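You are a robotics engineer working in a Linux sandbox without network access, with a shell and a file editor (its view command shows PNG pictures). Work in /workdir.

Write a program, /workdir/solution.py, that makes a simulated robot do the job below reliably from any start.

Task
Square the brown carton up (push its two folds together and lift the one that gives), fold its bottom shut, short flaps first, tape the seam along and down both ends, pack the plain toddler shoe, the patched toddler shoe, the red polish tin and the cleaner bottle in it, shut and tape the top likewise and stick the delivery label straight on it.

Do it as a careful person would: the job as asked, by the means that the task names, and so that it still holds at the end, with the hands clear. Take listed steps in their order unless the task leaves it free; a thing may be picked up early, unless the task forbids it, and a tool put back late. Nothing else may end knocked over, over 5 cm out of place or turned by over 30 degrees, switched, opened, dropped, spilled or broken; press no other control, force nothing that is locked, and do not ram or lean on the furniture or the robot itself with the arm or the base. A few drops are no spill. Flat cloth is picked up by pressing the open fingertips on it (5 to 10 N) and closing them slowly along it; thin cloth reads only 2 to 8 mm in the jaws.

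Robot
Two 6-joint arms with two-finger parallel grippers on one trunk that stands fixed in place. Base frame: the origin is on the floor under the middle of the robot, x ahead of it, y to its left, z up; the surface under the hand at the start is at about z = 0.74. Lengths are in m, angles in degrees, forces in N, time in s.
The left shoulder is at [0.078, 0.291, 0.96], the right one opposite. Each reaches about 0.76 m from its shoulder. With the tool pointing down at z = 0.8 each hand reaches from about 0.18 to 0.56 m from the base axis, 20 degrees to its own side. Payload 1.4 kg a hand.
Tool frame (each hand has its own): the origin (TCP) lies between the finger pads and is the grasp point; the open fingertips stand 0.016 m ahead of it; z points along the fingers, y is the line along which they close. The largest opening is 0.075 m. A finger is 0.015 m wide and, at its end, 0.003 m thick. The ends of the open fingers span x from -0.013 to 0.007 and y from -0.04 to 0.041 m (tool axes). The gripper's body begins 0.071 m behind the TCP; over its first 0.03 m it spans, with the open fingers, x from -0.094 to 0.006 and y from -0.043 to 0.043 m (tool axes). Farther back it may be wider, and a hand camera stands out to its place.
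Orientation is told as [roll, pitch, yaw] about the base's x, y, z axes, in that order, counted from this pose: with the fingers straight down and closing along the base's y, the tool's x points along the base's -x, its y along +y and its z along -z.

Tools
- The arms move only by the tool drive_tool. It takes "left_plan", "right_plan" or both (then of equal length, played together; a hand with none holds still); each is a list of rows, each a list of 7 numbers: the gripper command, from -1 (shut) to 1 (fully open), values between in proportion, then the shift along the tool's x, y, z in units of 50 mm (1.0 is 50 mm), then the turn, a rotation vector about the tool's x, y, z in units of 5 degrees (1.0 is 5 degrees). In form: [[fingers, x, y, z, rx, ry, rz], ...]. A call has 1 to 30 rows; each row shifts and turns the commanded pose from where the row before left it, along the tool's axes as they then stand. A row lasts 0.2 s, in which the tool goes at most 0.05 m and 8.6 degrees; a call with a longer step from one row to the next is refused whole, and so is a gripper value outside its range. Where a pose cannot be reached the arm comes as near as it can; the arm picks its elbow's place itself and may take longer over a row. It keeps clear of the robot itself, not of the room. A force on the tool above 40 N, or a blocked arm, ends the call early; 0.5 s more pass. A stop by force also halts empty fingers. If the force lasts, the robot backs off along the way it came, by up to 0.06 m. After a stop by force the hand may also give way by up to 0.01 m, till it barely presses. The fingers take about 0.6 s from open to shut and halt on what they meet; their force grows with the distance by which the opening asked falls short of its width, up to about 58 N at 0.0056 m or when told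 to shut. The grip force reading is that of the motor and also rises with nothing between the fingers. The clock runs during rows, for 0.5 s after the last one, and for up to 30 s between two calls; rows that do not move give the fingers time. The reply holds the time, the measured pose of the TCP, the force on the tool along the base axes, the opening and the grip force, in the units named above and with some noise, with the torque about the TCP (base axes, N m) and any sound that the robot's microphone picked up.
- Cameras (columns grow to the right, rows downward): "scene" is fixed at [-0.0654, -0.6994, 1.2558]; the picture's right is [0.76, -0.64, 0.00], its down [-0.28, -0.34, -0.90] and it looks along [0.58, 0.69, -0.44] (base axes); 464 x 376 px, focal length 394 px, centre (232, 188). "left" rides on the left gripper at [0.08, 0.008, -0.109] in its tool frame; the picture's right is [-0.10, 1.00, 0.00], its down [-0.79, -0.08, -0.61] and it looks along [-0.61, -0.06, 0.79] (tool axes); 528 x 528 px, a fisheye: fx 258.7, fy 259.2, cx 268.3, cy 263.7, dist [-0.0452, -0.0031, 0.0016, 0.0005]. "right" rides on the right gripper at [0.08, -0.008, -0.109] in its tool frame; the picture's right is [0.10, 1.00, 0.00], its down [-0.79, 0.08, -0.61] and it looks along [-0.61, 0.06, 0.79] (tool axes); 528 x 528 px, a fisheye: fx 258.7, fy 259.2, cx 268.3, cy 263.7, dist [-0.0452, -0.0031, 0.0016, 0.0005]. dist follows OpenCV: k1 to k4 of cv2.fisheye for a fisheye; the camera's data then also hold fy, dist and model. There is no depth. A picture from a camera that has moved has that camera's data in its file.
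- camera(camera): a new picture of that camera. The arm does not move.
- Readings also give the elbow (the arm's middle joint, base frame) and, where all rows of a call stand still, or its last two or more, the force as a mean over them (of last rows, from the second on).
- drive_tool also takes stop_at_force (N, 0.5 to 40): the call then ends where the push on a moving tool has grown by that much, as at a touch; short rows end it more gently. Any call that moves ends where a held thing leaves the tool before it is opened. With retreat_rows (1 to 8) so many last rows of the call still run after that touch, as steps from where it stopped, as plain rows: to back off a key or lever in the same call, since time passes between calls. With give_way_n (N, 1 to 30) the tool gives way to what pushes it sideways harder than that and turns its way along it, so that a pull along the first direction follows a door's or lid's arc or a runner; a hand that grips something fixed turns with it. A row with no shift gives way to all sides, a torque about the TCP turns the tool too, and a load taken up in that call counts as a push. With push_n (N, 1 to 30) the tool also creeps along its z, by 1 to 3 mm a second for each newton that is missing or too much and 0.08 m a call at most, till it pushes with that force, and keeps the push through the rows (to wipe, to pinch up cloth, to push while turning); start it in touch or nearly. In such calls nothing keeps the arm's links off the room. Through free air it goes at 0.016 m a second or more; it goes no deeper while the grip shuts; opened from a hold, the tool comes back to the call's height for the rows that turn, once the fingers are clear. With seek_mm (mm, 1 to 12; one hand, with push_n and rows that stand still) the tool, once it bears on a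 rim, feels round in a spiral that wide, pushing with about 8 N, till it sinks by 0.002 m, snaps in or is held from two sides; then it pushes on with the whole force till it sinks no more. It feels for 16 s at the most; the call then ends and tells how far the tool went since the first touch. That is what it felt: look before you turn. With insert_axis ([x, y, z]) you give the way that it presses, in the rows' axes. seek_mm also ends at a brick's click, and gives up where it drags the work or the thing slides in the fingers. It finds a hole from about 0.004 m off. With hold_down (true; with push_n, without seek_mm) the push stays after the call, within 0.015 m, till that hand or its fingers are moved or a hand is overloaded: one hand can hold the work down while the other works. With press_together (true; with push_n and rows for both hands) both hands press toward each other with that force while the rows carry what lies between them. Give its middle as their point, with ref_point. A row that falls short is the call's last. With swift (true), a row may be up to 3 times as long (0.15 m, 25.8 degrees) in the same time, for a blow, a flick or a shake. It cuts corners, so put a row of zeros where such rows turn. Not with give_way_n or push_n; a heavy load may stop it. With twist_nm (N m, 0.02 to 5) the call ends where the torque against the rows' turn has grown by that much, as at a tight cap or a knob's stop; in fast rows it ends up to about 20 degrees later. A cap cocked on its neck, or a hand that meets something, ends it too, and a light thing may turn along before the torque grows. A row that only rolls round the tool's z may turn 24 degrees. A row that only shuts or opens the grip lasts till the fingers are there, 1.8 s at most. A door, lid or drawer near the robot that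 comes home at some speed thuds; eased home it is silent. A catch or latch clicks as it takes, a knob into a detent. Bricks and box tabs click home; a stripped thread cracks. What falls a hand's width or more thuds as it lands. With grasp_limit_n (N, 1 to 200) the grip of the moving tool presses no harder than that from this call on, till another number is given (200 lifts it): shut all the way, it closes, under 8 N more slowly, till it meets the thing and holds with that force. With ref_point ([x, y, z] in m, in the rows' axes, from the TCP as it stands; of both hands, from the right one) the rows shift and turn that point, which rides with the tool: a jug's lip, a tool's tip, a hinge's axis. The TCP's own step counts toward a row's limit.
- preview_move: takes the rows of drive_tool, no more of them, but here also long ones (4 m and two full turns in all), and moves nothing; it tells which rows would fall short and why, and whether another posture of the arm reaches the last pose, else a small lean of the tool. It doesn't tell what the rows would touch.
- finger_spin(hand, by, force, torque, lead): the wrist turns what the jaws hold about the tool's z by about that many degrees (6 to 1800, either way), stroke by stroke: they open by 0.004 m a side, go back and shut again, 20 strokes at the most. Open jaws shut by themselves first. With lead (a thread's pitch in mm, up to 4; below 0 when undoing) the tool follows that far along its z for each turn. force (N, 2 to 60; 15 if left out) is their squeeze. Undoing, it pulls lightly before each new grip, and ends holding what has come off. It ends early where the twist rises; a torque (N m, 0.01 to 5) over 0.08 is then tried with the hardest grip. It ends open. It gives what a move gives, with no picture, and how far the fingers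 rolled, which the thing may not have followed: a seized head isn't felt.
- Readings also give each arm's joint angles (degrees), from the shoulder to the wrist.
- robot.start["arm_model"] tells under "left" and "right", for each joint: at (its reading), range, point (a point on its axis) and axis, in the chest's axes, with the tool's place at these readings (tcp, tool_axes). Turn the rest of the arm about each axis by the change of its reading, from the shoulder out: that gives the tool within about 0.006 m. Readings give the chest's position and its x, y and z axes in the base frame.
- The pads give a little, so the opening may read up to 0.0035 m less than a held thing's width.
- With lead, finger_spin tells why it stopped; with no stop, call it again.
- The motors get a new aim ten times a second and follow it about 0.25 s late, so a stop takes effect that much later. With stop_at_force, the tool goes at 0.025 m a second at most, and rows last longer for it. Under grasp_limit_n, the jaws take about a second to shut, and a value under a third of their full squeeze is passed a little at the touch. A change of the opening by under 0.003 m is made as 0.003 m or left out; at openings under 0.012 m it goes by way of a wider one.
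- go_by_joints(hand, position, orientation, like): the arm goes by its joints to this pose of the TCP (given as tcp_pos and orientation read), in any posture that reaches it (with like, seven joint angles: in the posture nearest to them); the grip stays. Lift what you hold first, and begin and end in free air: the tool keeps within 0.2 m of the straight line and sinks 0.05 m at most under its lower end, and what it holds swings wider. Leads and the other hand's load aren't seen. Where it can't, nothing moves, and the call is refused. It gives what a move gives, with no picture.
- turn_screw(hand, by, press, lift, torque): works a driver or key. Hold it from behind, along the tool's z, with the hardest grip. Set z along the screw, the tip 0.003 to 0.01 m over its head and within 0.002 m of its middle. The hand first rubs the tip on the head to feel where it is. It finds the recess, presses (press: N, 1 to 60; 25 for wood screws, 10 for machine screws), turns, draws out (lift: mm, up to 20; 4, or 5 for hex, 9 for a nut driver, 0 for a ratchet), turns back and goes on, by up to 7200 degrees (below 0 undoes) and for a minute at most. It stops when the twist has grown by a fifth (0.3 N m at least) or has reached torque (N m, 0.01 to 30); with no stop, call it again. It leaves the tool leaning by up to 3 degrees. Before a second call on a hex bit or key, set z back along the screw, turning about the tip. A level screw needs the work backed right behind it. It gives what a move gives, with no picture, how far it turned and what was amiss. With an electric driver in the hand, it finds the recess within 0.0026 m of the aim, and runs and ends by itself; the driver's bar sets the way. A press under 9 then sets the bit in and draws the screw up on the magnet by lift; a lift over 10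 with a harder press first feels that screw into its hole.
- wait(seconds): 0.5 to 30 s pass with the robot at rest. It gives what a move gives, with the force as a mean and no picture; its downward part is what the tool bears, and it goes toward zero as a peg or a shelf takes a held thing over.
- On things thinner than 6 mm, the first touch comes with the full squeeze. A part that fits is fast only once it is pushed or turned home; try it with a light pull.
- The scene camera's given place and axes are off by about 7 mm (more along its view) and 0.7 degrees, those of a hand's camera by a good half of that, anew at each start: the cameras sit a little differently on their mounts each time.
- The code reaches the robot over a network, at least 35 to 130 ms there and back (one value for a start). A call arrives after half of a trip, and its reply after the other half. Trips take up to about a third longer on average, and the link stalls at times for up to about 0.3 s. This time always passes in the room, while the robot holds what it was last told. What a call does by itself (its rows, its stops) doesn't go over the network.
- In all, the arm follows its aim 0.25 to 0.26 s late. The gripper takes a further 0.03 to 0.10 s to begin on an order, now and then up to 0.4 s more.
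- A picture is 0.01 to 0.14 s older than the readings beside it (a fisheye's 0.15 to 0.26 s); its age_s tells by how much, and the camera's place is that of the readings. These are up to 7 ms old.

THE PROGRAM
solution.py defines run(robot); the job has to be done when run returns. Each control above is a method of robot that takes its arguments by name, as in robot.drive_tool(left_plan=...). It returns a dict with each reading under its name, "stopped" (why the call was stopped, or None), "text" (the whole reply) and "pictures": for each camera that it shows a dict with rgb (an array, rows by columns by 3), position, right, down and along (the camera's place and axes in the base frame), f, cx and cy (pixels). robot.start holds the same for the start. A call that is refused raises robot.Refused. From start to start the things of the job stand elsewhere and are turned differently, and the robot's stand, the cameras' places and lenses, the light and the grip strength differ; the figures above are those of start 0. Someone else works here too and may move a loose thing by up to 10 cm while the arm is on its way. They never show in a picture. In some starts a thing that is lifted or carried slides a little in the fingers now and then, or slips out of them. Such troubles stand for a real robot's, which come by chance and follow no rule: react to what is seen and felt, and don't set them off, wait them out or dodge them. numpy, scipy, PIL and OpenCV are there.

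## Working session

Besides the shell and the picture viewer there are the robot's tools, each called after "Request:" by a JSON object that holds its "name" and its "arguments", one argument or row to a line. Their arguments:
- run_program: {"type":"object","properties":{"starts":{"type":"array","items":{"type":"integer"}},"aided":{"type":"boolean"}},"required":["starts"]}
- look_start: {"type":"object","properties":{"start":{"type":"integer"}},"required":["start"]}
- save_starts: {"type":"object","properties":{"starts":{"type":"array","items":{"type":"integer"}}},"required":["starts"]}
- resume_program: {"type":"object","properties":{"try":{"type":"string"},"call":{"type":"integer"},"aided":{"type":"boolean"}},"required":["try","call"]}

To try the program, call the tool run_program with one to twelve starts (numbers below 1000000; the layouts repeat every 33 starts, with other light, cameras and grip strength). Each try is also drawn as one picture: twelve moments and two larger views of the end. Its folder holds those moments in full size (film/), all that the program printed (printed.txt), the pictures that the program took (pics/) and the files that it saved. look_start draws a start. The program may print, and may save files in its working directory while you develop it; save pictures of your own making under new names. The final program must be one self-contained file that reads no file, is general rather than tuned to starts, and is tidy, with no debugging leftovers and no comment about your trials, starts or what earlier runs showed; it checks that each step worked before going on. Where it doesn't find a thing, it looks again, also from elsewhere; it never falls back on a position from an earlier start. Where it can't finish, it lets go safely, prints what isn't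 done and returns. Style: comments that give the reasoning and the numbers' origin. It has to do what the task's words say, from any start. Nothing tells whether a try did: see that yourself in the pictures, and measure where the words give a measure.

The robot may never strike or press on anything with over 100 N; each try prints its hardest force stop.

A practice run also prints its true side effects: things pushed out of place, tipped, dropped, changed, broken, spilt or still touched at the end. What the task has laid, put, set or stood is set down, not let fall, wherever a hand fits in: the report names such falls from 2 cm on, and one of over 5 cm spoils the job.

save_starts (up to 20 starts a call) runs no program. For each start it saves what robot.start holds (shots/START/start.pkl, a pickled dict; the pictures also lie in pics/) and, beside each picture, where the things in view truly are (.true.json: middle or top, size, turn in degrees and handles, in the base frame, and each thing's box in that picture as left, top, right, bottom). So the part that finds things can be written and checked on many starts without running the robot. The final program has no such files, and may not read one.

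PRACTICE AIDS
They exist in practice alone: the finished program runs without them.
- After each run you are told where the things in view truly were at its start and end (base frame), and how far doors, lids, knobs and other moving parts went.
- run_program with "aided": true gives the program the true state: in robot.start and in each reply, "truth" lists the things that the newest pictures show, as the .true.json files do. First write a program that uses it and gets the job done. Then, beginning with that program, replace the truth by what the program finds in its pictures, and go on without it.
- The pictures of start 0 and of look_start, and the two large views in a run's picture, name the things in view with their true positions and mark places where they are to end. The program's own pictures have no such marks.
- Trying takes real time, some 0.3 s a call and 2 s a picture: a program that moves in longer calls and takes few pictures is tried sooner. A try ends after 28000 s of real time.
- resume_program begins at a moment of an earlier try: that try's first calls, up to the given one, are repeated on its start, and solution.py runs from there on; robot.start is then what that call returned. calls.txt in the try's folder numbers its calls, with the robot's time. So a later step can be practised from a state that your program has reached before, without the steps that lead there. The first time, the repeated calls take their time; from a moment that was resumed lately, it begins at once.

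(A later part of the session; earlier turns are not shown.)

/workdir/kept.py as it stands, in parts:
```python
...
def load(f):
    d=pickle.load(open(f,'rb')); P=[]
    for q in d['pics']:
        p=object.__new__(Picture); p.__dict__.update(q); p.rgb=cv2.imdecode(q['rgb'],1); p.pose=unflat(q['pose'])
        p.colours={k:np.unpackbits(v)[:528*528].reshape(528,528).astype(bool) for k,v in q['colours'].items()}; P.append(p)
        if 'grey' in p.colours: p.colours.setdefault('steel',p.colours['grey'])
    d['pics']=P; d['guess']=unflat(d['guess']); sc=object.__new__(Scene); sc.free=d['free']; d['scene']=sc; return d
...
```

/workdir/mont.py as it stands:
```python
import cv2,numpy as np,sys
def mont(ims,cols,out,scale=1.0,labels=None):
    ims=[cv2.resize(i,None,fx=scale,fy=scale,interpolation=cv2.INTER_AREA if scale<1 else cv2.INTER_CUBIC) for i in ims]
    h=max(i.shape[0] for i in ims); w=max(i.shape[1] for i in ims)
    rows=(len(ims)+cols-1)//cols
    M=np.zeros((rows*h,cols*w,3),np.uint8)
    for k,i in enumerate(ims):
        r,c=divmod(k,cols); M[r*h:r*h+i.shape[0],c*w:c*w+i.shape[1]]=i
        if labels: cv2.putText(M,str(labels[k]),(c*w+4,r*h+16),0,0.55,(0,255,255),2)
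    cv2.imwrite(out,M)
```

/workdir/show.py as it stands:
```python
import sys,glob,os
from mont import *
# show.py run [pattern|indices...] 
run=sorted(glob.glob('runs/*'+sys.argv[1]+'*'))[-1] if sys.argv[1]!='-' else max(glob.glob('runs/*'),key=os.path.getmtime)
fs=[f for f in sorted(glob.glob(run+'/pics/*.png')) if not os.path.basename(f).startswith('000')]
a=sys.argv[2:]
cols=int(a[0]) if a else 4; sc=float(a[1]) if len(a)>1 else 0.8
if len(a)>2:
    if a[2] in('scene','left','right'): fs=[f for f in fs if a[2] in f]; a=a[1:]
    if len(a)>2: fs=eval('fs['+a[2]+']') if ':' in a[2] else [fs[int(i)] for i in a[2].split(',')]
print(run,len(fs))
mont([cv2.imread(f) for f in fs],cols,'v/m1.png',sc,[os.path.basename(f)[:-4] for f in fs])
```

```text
truly, parts that move: brown carton left bottom flap turns from 90 (shut) to 0 (open) degrees: 0 at the start, 0 to 153.8 on the way, 89.7 at the end; brown carton front bottom flap turns from 90 (shut) to 0 (open) degrees: 0 at the start, -2.1 to 90.3 on the way, 90 at the end; brown carton back bottom flap turns from 90 (shut) to 0 (open) degrees: 0 at the start, -10.6 to 90.3 on the way, 90 at the end; brown carton left wall turns from 90 (shut) to 0 (open) degrees: 2 at the start, 2 to 135 on the way, 92.1 at the end; brown carton right bottom flap turns from 90 (shut) to 0 (open) degrees: -0 at the start, -0.1 to 147.5 on the way, 89.7 at the end; brown carton back wall turns from 90 (shut) to 0 (open) degrees: 178 at the start, 45 to 178 on the way, 87.9 at the end; brown carton right wall turns from 90 (shut) to 0 (open) degrees: 2 at the start, 2 to 135 on the way, 92.1 at the end; brown carton left top flap turns from 90 (shut) to 0 (open) degrees: 0 at the start, 0 to 147 on the way, 90 at the end
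Trying to square the carton up: the fingertips have slipped off a fold

start 463: the program ran to its end; ended at 1276 s after 692 calls; force stops 0; side effects: none; picture: runs/158_start463/film.png
truly, at the start (base frame, m): brown carton middle [0.38, -0.159, 0.742], turned -76.0 degrees; plain toddler shoe middle [0.426, 0.163, 0.761], turned 142.0 degrees; brown carton inside top [0.331, -0.171, 0.828], turned -76.0 degrees; patched toddler shoe middle [0.385, 0.024, 0.761], turned -91.0 degrees; red polish tin middle [0.555, 0.003, 0.752], turned -89.0 degrees; cleaner bottle middle [0.65, -0.037, 0.784], turned 3.0 degrees; delivery label middle [0.641, 0.077, 0.815], turned -86.0 degrees; brown carton left bottom flap middle [0.279, -0.147, 0.749], turned to 0.0 degrees (shut 90.0, open 0.0); brown carton front bottom flap middle [0.284, -0.183, 0.742], turned to 0.0 degrees (shut 90.0, open 0.0); brown carton left wall middle [0.371, -0.125, 0.749], turned to 2.0 degrees (shut 90.0, open 0.0); brown carton back bottom flap middle [0.324, -0.347, 0.752], turned to 0.0 degrees (shut 90.0, open 0.0); brown carton back wall middle [0.42, -0.324, 0.752], turned to 178.0 degrees (shut 90.0, open 0.0); brown carton left top flap middle [0.463, -0.102, 0.749], turned to 0.0 degrees (shut 90.0, open 0.0); brown carton front top flap middle [0.476, -0.135, 0.742], turned to 0.0 degrees (shut 90.0, open 0.0); brown carton right bottom flap middle [0.337, -0.381, 0.745], turned to -0.0 degrees (shut 90.0, open 0.0); brown carton back top flap middle [0.516, -0.3, 0.752], turned to 0.0 degrees (shut 90.0, open 0.0)
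truly, at the end (base frame, m): brown carton middle [0.484, -0.049, 0.797], turned -48.0 degrees; delivery label middle [0.381, -0.131, 0.855], turned -138.0 degrees; brown carton back top flap middle [0.383, -0.132, 0.853], turned to 90.2 degrees (shut 90.0, open 0.0); brown carton right top flap middle [0.471, -0.162, 0.847], turned to 92.5 degrees (shut 90.0, open 0.0); brown carton back wall middle [0.351, -0.16, 0.797], turned to 87.9 degrees (shut 90.0, open 0.0); brown carton right wall middle [0.499, -0.196, 0.797], turned to 92.1 degrees (shut 90.0, open 0.0); brown carton front top flap middle [0.452, -0.078, 0.853], turned to 90.2 degrees (shut 90.0, open 0.0); brown carton left top flap middle [0.364, -0.047, 0.849], turned to 90.0 degrees (shut 90.0, open 0.0)
truly, parts that move: brown carton left bottom flap turns from 90 (shut) to 0 (open) degrees: 0 at the start, 0 to 154.3 on the way, 89.7 at the end; brown carton front bottom flap turns from 90 (shut) to 0 (open) degrees: 0 at the start, -2 to 90.3 on the way, 90 at the end; brown carton left wall turns from 90 (shut) to 0 (open) degrees: 2 at the start, 2 to 135 on the way, 92.1 at the end; brown carton back bottom flap turns from 90 (shut) to 0 (open) degrees: 0 at the start, -10.7 to 90.4 on the way, 90 at the end; brown carton back wall turns from 90 (shut) to 0 (open) degrees: 178 at the start, 45 to 178 on the way, 87.9 at the end; brown carton left top flap turns from 90 (shut) to 0 (open) degrees: 0 at the start, 0 to 144.3 on the way, 90 at the end; brown carton front top flap turns from 90 (shut) to 0 (open) degrees: 0 at the start, -12 to 90.3 on the way, 90.2 at the end; brown carton right bottom flap turns from 90 (shut) to 0 (open) degrees: -0 at the start, -0 to 148.8 on the way, 89.7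 at the end

start 464: the program ran to its end; ended at 1296 s after 689 calls; force stops 0; side effects: none; picture: runs/158_start464/film.png
truly, at the start (base frame, m): plain toddler shoe middle [0.325, 0.277, 0.761], turned -1.0 degrees; brown carton inside top [0.385, 0.001, 0.828], turned -95.0 degrees; patched toddler shoe middle [0.461, 0.176, 0.761], turned 80.0 degrees; red polish tin middle [0.455, 0.342, 0.752], turned -77.0 degrees; cleaner bottle middle [0.639, 0.179, 0.784], turned -138.0 degrees; delivery label middle [0.572, 0.301, 0.815], turned -76.0 degrees; brown carton left bottom flap middle [0.343, 0.04, 0.749], turned to 0.0 degrees (shut 90.0, open 0.0); brown carton front bottom flap middle [0.336, 0.005, 0.742], turned to 0.0 degrees (shut 90.0, open 0.0); brown carton back bottom flap middle [0.32, -0.164, 0.752], turned to 0.0 degrees (shut 90.0, open 0.0); brown carton left wall middle [0.438, 0.031, 0.749], turned to 2.0 degrees (shut 90.0, open 0.0); brown carton right bottom flap middle [0.32, -0.199, 0.745], turned to -0.0 degrees (shut 90.0, open 0.0); brown carton back wall middle [0.418, -0.173, 0.752], turned to 178.0 degrees (shut 90.0, open 0.0); brown carton right wall middle [0.415, -0.208, 0.745], turned to 2.0 degrees (shut 90.0, open 0.0); brown carton left top flap middle [0.532, 0.022, 0.749], turned to 0.0 degrees (shut 90.0, open 0.0); brown carton front top flap middle [0.533, -0.014, 0.742], turned to 0.0 degrees (shut 90.0, open 0.0); label feeder middle [0.597, 0.307, 0.777], turned -76.0 degrees
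truly, at the end (base frame, m): brown carton middle [0.493, -0.058, 0.797], turned -49.0 degrees; delivery label middle [0.393, -0.137, 0.855], turned -139.0 degrees; brown carton back top flap middle [0.391, -0.139, 0.853], turned to 90.3 degrees (shut 90.0, open 0.0); brown carton right top flap middle [0.479, -0.171, 0.848], turned to 91.5 degrees (shut 90.0, open 0.0); brown carton back wall middle [0.358, -0.167, 0.797], turned to 87.9 degrees (shut 90.0, open 0.0); brown carton right wall middle [0.506, -0.204, 0.797], turned to 92.1 degrees (shut 90.0, open 0.0); brown carton front top flap middle [0.461, -0.086, 0.853], turned to 90.2 degrees (shut 90.0, open 0.0)
truly, parts that move: brown carton left bottom flap turns from 90 (shut) to 0 (open) degrees: 0 at the start, -0.1 to 155.5 on the way, 89.7 at the end; brown carton front bottom flap turns from 90 (shut) to 0 (open) degrees: 0 at the start, -2.3 to 90.3 on the way, 90 at the end; brown carton back bottom flap turns from 90 (shut) to 0 (open) degrees: 0 at the start, -10.1 to 90.3 on the way, 90 at the end; brown carton left wall turns from 90 (shut) to 0 (open) degrees: 2 at the start, 2 to 135 on the way, 92.1 at the end; brown carton right bottom flap turns from 90 (shut) to 0 (open) degrees: -0 at the start, -0 to 145.9 on the way, 89.7 at the end; brown carton back wall turns from 90 (shut) to 0 (open) degrees: 178 at the start, 45 to 178 on the way, 87.9 at the end; brown carton right wall turns from 90 (shut) to 0 (open) degrees: 2 at the start, 2 to 135 on the way, 92.1 at the end; brown carton left top flap turns from 90 (shut) to 0 (open) degrees: 0 at the start, 0 to 146.2 on the way, 90 at the end

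start 465: the program ran to its end; ended at 1324 s after 677 calls; force stops 0; side effects: none; picture: runs/158_start465/film.png
truly, at the start (base frame, m): brown carton middle [0.362, -0.032, 0.742], turned -62.0 degrees; plain toddler shoe middle [0.4, 0.362, 0.761], turned 168.0 degrees; brown carton inside top [0.318, -0.054, 0.828], turned -62.0 degrees; patched toddler shoe middle [0.335, 0.174, 0.761], turned -91.0 degrees; red polish tin middle [0.54, 0.156, 0.752], turned -107.0 degrees; cleaner bottle middle [0.636, 0.057, 0.784], turned 96.0 degrees; delivery label middle [0.498, 0.285, 0.815], turned -96.0 degrees; brown carton left bottom flap middle [0.262, -0.044, 0.749], turned to 0.0 degrees (shut 90.0, open 0.0); brown carton front bottom flap middle [0.275, -0.077, 0.742], turned to 0.0 degrees (shut 90.0, open 0.0); brown carton left wall middle [0.346, 0.0, 0.749], turned to 2.0 degrees (shut 90.0, open 0.0); brown carton left top flap middle [0.43, 0.044, 0.749], turned to 0.0 degrees (shut 90.0, open 0.0); brown carton back bottom flap middle [0.353, -0.228, 0.752], turned to 0.0 degrees (shut 90.0, open 0.0); brown carton front top flap middle [0.45, 0.014, 0.742], turned to 0.0 degrees (shut 90.0, open 0.0); brown carton back wall middle [0.441, -0.182, 0.752], turned to 178.0 degrees (shut 90.0, open 0.0); label feeder middle [0.523, 0.282, 0.777], turned -96.0 degrees; brown carton right bottom flap middle [0.373, -0.257, 0.745], turned to -0.0 degrees (shut 90.0, open 0.0)
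truly, at the end (base frame, m): brown carton middle [0.486, -0.053, 0.797], turned -49.0 degrees; brown carton inside top [0.42, -0.109, 0.748], turned -49.0 degrees; delivery label middle [0.383, -0.132, 0.855], turned -139.0 degrees; brown carton back top flap middle [0.382, -0.133, 0.853], turned to 90.2 degrees (shut 90.0, open 0.0); brown carton right top flap middle [0.47, -0.165, 0.847], turned to 93.3 degrees (shut 90.0, open 0.0); brown carton back wall middle [0.35, -0.161, 0.797], turned to 87.9 degrees (shut 90.0, open 0.0); label feeder middle [0.523, 0.282, 0.777], turned -96.0 degrees; brown carton right wall middle [0.497, -0.199, 0.797], turned to 92.1 degrees (shut 90.0, open 0.0); brown carton front top flap middle [0.453, -0.081, 0.853], turned to 90.2 degrees (shut 90.0, open 0.0); red tape gun middle [0.525, -0.384, 0.769], turned 20.0 degrees
truly, parts that move: brown carton left bottom flap turns from 90 (shut) to 0 (open) degrees: 0 at the start, 0 to 155.6 on the way, 89.7 at the end; brown carton front bottom flap turns from 90 (shut) to 0 (open) degrees: 0 at the start, -2.1 to 90.3 on the way, 90 at the end; brown carton left wall turns from 90 (shut) to 0 (open) degrees: 2 at the start, 2 to 135 on the way, 92.1 at the end; brown carton left top flap turns from 90 (shut) to 0 (open) degrees: 0 at the start, 0 to 144.2 on the way, 90 at the end; brown carton back bottom flap turns from 90 (shut) to 0 (open) degrees: 0 at the start, -10 to 90.4 on the way, 90 at the end; brown carton front top flap turns from 90 (shut) to 0 (open) degrees: 0 at the start, -11.6 to 90.3 on the way, 90.2 at the end; brown carton back wall turns from 90 (shut) to 0 (open) degrees: 178 at the start, 45 to 178 on the way, 87.9 at the end; brown carton right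 bottom flap turns from 90 (shut) to 0 (open) degrees: -0 at the start, -0 to 144.8 on the way, 89.7 at the end

start 466: the program ran to its end; ended at 1338 s after 729 calls; force stops 0; side effects: none; picture: runs/158_start466/film.png
truly, at the start (base frame, m): plain toddler shoe middle [0.284, 0.267, 0.761], turned -91.0 degrees; brown carton inside top [0.377, -0.007, 0.828], turned -112.0 degrees; patched toddler shoe middle [0.301, 0.184, 0.761], turned -95.0 degrees; red polish tin middle [0.274, 0.373, 0.752], turned -22.0 degrees; cleaner bottle middle [0.575, 0.107, 0.784], turned 23.0 degrees; delivery label middle [0.451, 0.276, 0.815], turned -104.0 degrees; brown carton front bottom flap middle [0.331, 0.011, 0.742], turned to 0.0 degrees (shut 90.0, open 0.0); brown carton left bottom flap middle [0.348, 0.042, 0.749], turned to 0.0 degrees (shut 90.0, open 0.0); brown carton back bottom flap middle [0.269, -0.147, 0.752], turned to 0.0 degrees (shut 90.0, open 0.0); label feeder middle [0.477, 0.27, 0.777], turned -104.0 degrees; brown carton right bottom flap middle [0.259, -0.181, 0.745], turned to -0.0 degrees (shut 90.0, open 0.0); brown carton left wall middle [0.436, 0.007, 0.749], turned to 2.0 degrees (shut 90.0, open 0.0); brown carton back wall middle [0.361, -0.183, 0.752], turned to 178.0 degrees (shut 90.0, open 0.0); brown carton right wall middle [0.348, -0.216, 0.745], turned to 2.0 degrees (shut 90.0, open 0.0); brown carton left top flap middle [0.525, -0.028, 0.749], turned to 0.0 degrees (shut 90.0, open 0.0); brown carton front top flap middle [0.515, -0.062, 0.742], turned to 0.0 degrees (shut 90.0, open 0.0)
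truly, at the end (base frame, m): brown carton middle [0.487, -0.058, 0.797], turned -49.0 degrees; delivery label middle [0.383, -0.137, 0.855], turned -140.0 degrees; brown carton back top flap middle [0.384, -0.138, 0.853], turned to 90.2 degrees (shut 90.0, open 0.0); brown carton right top flap middle [0.472, -0.17, 0.848], turned to 91.5 degrees (shut 90.0, open 0.0); label feeder middle [0.477, 0.27, 0.777], turned -104.0 degrees; brown carton back wall middle [0.351, -0.166, 0.797], turned to 87.9 degrees (shut 90.0, open 0.0); brown carton right wall middle [0.499, -0.204, 0.797], turned to 92.1 degrees (shut 90.0, open 0.0); brown carton front top flap middle [0.454, -0.086, 0.853], turned to 90.2 degrees (shut 90.0, open 0.0); red tape gun middle [0.464, -0.476, 0.769], turned 19.0 degrees; brown carton left top flap middle [0.367, -0.053, 0.849], turned to 90.0 degrees (shut 90.0, open 0.0)
truly, parts that move: brown carton front bottom flap turns from 90 (shut) to 0 (open) degrees: 0 at the start, -2.3 to 90.3 on the way, 90 at the end; brown carton left bottom flap turns from 90 (shut) to 0 (open) degrees: 0 at the start, 0 to 155.9 on the way, 89.7 at the end; brown carton back bottom flap turns from 90 (shut) to 0 (open) degrees: 0 at the start, -10 to 90.3 on the way, 90 at the end; brown carton right bottom flap turns from 90 (shut) to 0 (open) degrees: -0 at the start, -0 to 147.3 on the way, 89.7 at the end; brown carton left wall turns from 90 (shut) to 0 (open) degrees: 2 at the start, 2 to 135 on the way, 92.1 at the end; brown carton back wall turns from 90 (shut) to 0 (open) degrees: 178 at the start, 45 to 178 on the way, 87.9 at the end; brown carton right wall turns from 90 (shut) to 0 (open) degrees: 2 at the start, 2 to 135 on the way, 92.1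 at the end; brown carton left top flap turns from 90 (shut) to 0 (open) degrees: 0 at the start, 0 to 144 on the way, 90 at the end
Trying to pack the plain shoe: a move was stopped: stopped in row 4 (left hand): the held thing left the tool; the commanded pose is now the measured one

start 467: the program ran to its end; ended at 1304 s after 700 calls; force stops 0; side effects: none; picture: runs/158_start467/film.png
truly, at the start (base frame, m): brown carton middle [0.316, -0.095, 0.742], turned -75.0 degrees; plain toddler shoe middle [0.241, 0.279, 0.761], turned 169.0 degrees; brown carton inside top [0.268, -0.108, 0.828], turned -75.0 degrees; patched toddler shoe middle [0.339, 0.152, 0.761], turned -87.0 degrees; red polish tin middle [0.491, 0.035, 0.752], turned 109.0 degrees; cleaner bottle middle [0.351, 0.262, 0.784], turned -148.0 degrees; delivery label middle [0.508, 0.217, 0.815], turned -92.0 degrees; brown carton left wall middle [0.307, -0.061, 0.749], turned to 2.0 degrees (shut 90.0, open 0.0); brown carton left bottom flap middle [0.215, -0.086, 0.749], turned to 0.0 degrees (shut 90.0, open 0.0); brown carton front bottom flap middle [0.221, -0.121, 0.742], turned to 0.0 degrees (shut 90.0, open 0.0); brown carton left top flap middle [0.399, -0.036, 0.749], turned to 0.0 degrees (shut 90.0, open 0.0); brown carton front top flap middle [0.412, -0.069, 0.742], turned to 0.0 degrees (shut 90.0, open 0.0); brown carton back wall middle [0.361, -0.259, 0.752], turned to 178.0 degrees (shut 90.0, open 0.0); brown carton back bottom flap middle [0.266, -0.285, 0.752], turned to 0.0 degrees (shut 90.0, open 0.0); label feeder middle [0.534, 0.217, 0.777], turned -92.0 degrees; brown carton back top flap middle [0.456, -0.233, 0.752], turned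 to 0.0 degrees (shut 90.0, open 0.0)
truly, at the end (base frame, m): brown carton middle [0.504, -0.047, 0.797], turned -47.0 degrees; delivery label middle [0.407, -0.131, 0.855], turned -136.0 degrees; brown carton back top flap middle [0.405, -0.132, 0.853], turned to 90.3 degrees (shut 90.0, open 0.0); brown carton right top flap middle [0.494, -0.16, 0.848], turned to 91.7 degrees (shut 90.0, open 0.0); brown carton back wall middle [0.373, -0.162, 0.797], turned to 87.9 degrees (shut 90.0, open 0.0); brown carton front top flap middle [0.473, -0.077, 0.853], turned to 90.2 degrees (shut 90.0, open 0.0); brown carton right wall middle [0.522, -0.193, 0.797], turned to 92.1 degrees (shut 90.0, open 0.0); label feeder middle [0.534, 0.216, 0.777], turned -92.0 degrees; red tape gun middle [0.443, -0.503, 0.769], turned -1.0 degrees; brown carton left top flap middle [0.383, -0.048, 0.849], turned to 90.0 degrees (shut 90.0, open 0.0)
truly, parts that move: brown carton left wall turns from 90 (shut) to 0 (open) degrees: 2 at the start, 2 to 135 on the way, 92.1 at the end; brown carton left bottom flap turns from 90 (shut) to 0 (open) degrees: 0 at the start, 0 to 152.1 on the way, 89.7 at the end; brown carton front bottom flap turns from 90 (shut) to 0 (open) degrees: 0 at the start, -2.1 to 90.3 on the way, 90 at the end; brown carton left top flap turns from 90 (shut) to 0 (open) degrees: 0 at the start, 0 to 146.1 on the way, 90 at the end; brown carton front top flap turns from 90 (shut) to 0 (open) degrees: 0 at the start, -10.9 to 90.3 on the way, 90.2 at the end; brown carton back wall turns from 90 (shut) to 0 (open) degrees: 178 at the start, 45 to 178 on the way, 87.9 at the end; brown carton back bottom flap turns from 90 (shut) to 0 (open) degrees: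 0 at the start, -10.2 to 90.3 on the way, 90 at the end; brown carton back top flap turns from 90 (shut) to 0 (open) degrees: 0 at the start, -9.2 to 90.3 on the way, 90.3 at the end
```

```bash
cd /workdir && cmp solution.py final_158.py && echo same && cat audit.py && python3 audit.py 158; for d in runs/158_*; do echo $d; cat $d/printed.txt | cut -c1-160; done
```

```text
same
# audit.py run: for final builds, montages of bottom tape / contents / top, chosen by the camera's pose
import json,glob,numpy as np,os,sys,cv2
A,B,C=[],[],[]
for r in sorted(glob.glob('runs/%s_start*'%sys.argv[1])):
    P=[(f[:-5]+'.png',np.array(j['position']),np.array(j['along'])) for f in sorted(glob.glob(r+'/pics/*_right.json'),key=lambda f:int(os.path.basename(f).split('_')[0])) for j in [json.load(open(f))]]
    def like(p,a,dp=0.06,da=0.25): return [i for i,(f,q,b) in enumerate(P) if np.linalg.norm(q-p)<dp and np.linalg.norm(b-a)<da]
    def tile(i,box):
        im=cv2.imread(P[i][0]); im=im[box[1]:box[3],box[0]:box[2]].copy(); cv2.putText(im,r.split('start')[1]+' #'+os.path.basename(P[i][0]).split('_')[0],(5,22),0,0.7,(0,0,255),2); return im
    inside=[i for i,(f,q,b) in enumerate(P) if q[2]>1.1 and b[1]<-0.3 and b[2]<-0.65 and q[0]>0.3]
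    held=[i for i,(f,q,b) in enumerate(P) if b[2]>0.5]
    last_bottom=max(i for i in held if i<inside[-1])
    after=[i for i in range(last_bottom+1,len(P)) if P[i][2][1]>0.75]
    A.append(tile(after[0],(84,130,444,430))); B.append(tile(inside[-1],(64,40,464,400)))
    top=like((0.3,-0.19,1.06),(0.62,0.37,-0.69),0.05); C.append(tile(top[-1],(64,60,464,400)))
for n,T in (('a',A),('b',B),('c',C)):
    T+= [np.zeros_like(T[0])]*(-len(T)%4)
    cv2.imwrite('v/au_%s.png'%n,np.vstack([np.hstack(T[i:i+4]) for i in range(0,len(T),4)]))
runs/158_start450
Trying to tape the bottom: the gun is not in the right hand as it should be
Trying to have the tape gun ready: the gun is not in the right hand as it should be
runs/158_start457
runs/158_start458
runs/158_start459
Trying to pack the patched shoe: a move was stopped: stopped in row 4 (right hand): the held thing left the tool; the commanded pose is now the measured one
runs/158_start460
runs/158_start461
Trying to put the tape gun aside again: a move was stopped: stopped in row 7 (right hand): the held thing left the tool; the commanded pose is now the measured 
runs/158_start462
Trying to square the carton up: the fingertips have slipped off a fold
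runs/158_start463
runs/158_start464
runs/158_start465
runs/158_start466
Trying to pack the plain shoe: a move was stopped: stopped in row 4 (left hand): the held thing left the tool; the commanded pose is now the measured one
runs/158_start467
```

View /workdir/v/au_a.png

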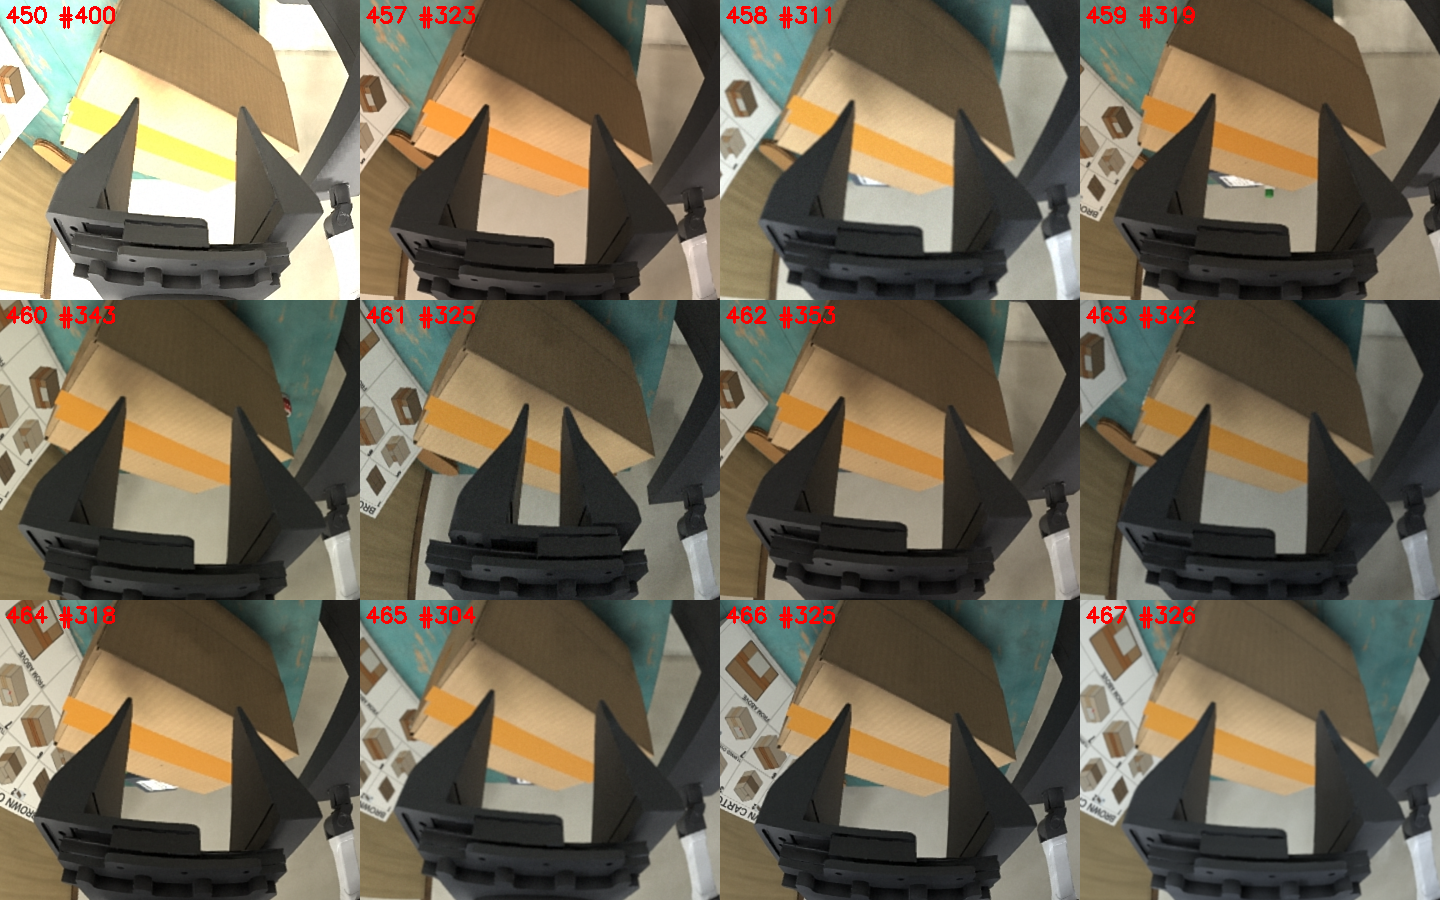

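View /workdir/v/au_b.png

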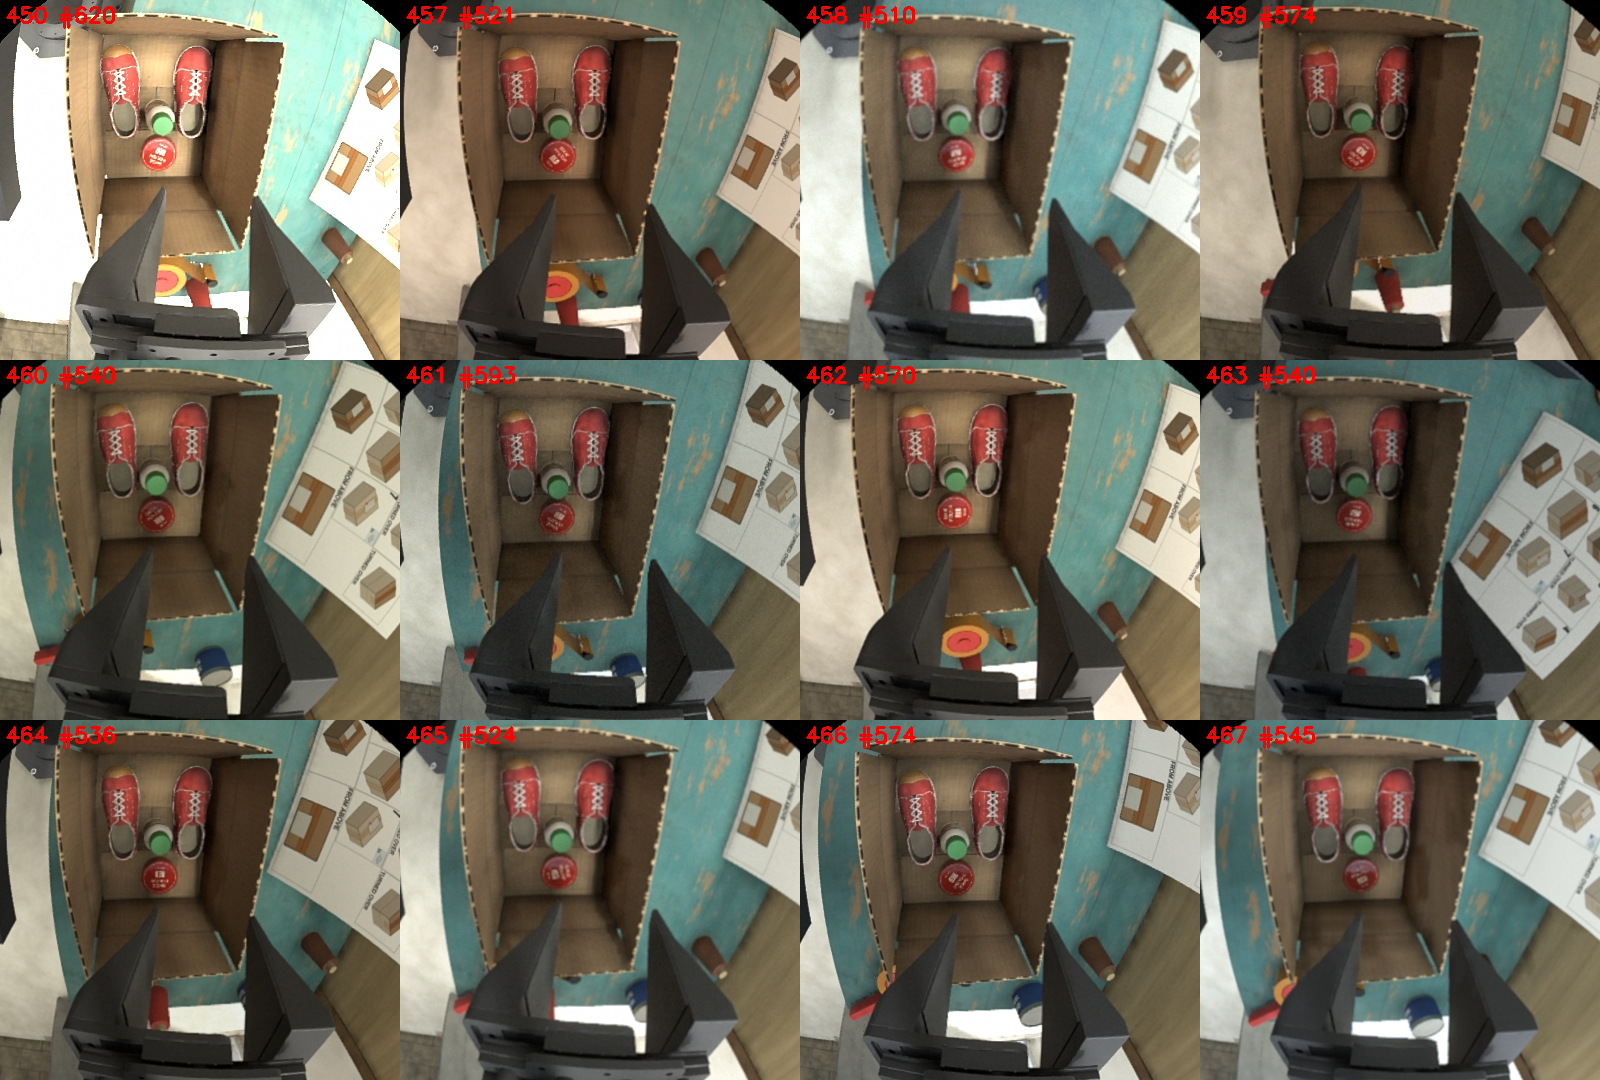

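View /workdir/v/au_c.png

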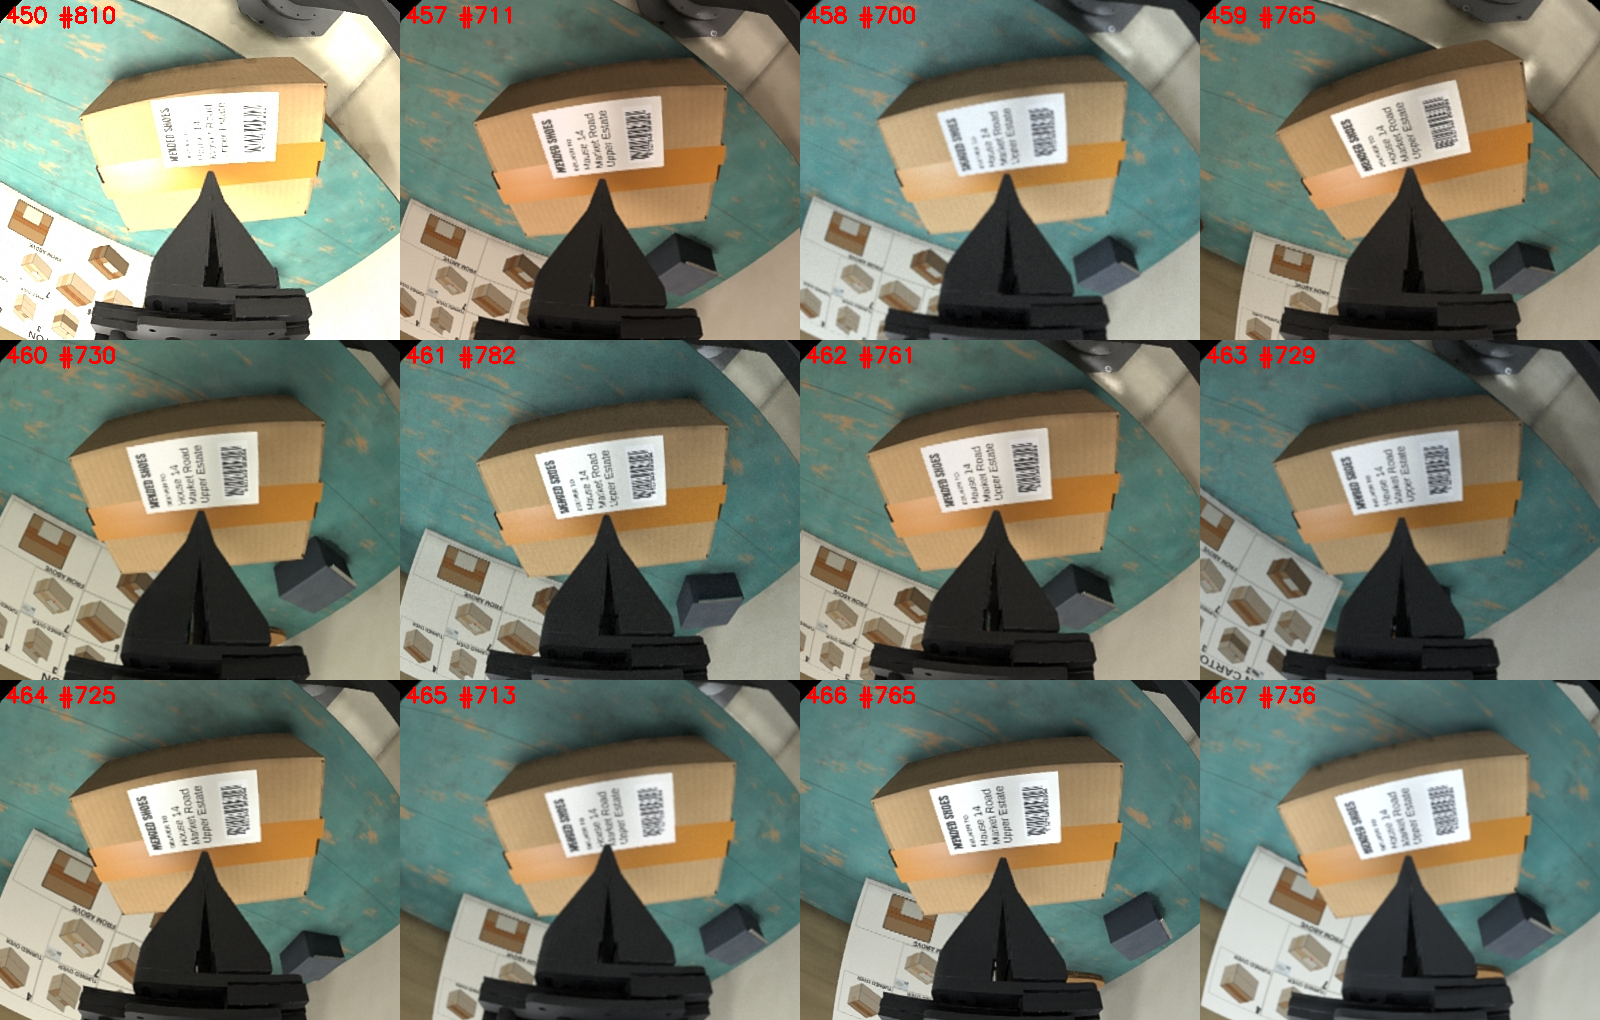

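```bash
cd /workdir && ls runs/158_start457/film | tr '\n' ' ' && cat > audit2.py <<'E'
import json,glob,numpy as np,os,cv2
T=[];U=[]
for r in sorted(glob.glob('runs/158_start*')):
    f=sorted(x for x in glob.glob(r+'/film/*.png') if 'end' not in os.path.basename(x))
    im=cv2.imread(r+'/film.png'); im=cv2.resize(im[690:1000,110:510],(400,310)); cv2.putText(im,r[-3:],(5,22),0,0.7,(0,0,255),2); T.append(im)
    P=[(g[:-5]+'.png',np.array(j['position']),np.array(j['along'])) for g in sorted(glob.glob(r+'/pics/*_*t.json'),key=lambda f:int(os.path.basename(f).split('_')[0])) for j in [json.load(open(g))]]
    if r.endswith('457'):
        for g,p,a in P[-14:]: print(os.path.basename(g),p.round(2),a.round(2))
cv2.imwrite('v/au_d.png',np.vstack([np.hstack(T[i:i+4]) for i in range(0,12,4)]))
E
python3 audit2.py; python3 show.py 158_start457 4 0.7 -12: ; echo; grep -n -i -E "\b(trial|try [0-9]|start [0-9]|run [0-9]|debug|todo|earlier run|truth|aided|open\(|pickle|imwrite)\b" solution.py | cut -c1-200; grep -n "^import\|^from" solution.py; grep -n "print(" solution.py; sed -n 1,26p solution.py
```

```text
00_0s.png 01_39s.png 02_76s.png 03_135s.png 04_194s.png 05_290s.png 06_455s.png 07_625s.png 08_816s.png 09_955s.png 10_1116s.png 11_1255s.png 600_right.png [ 0.2  -0.24  1.03] [ 0.72  0.45 -0.53]
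603_right.png [ 0.37 -0.37  1.03] [ 0.11  0.84 -0.52]
607_right.png [ 0.32 -0.55  0.97] [ 0.58 -0.44 -0.68]
612_right.png [ 0.42 -0.67  0.94] [-0.59 -0.22 -0.78]
620_right.png [ 0.49 -0.36  0.91] [0.64 0.47 0.6 ]
665_right.png [ 0.2  -0.24  1.03] [ 0.71  0.46 -0.54]
668_right.png [ 0.37 -0.36  1.03] [ 0.11  0.85 -0.52]
672_left.png [0.45 0.22 0.95] [ 0.72 -0.25 -0.65]
676_left.png [0.38 0.26 0.93] [ 0.71 -0.61 -0.36]
688_right.png [ 0.29 -0.2   1.11] [ 0.58  0.36 -0.73]
711_right.png [ 0.29 -0.2   1.07] [ 0.57  0.37 -0.73]
714_right.png [ 0.32 -0.55  0.97] [ 0.58 -0.45 -0.68]
719_right.png [ 0.24 -0.73  0.95] [ 0.55  0.23 -0.8 ]
732_right.png [ 0.37 -0.46  0.96] [ 0.67 -0.27 -0.69]
runs/158_start457 12

8:import collections
9:import contextlib
10:import copy
11:import functools
12:import itertools
13:import math
14:import re
15:import numpy as np
16:import cv2
17:from scipy import ndimage, spatial
18:from scipy.spatial.transform import Rotation
2515:            print(f"Trying to {what}: {trouble}")
2521:                print("Not done:", "; ".join(what for what, _, _ in STEPS[done:following]))
"""Makes up a flat carton, packs it, seals it and labels it, with two soft arms and the cameras on their hands.

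The readings of such arms are degrees off, so the program first calibrates both of them on the scuffs in the table's
paint, and from then on plans in true poses (Arm, Rig). Things are found by fitting their outlines to the colours in
the pictures (fit, Scene). The job is the list STEPS at the end: each step checks its own result and raises Trouble,
upon which the hands let go, look again and repeat it. Lengths are in m, angles in degrees, forces in N.
"""
import collections
import contextlib
import copy
import functools
import itertools
import math
import re
import numpy as np
import cv2
from scipy import ndimage, spatial
from scipy.spatial.transform import Rotation

UP = np.array([0.0, 0.0, 1.0])
TABLE_Z = 0.74
HANDS = ("left", "right")
SIDE = {"left": 1.0, "right": -1.0}
FINGERS_DOWN = np.diag([-1.0, 1.0, -1.0])  # the tool's axes at orientation [0, 0, 0]
```

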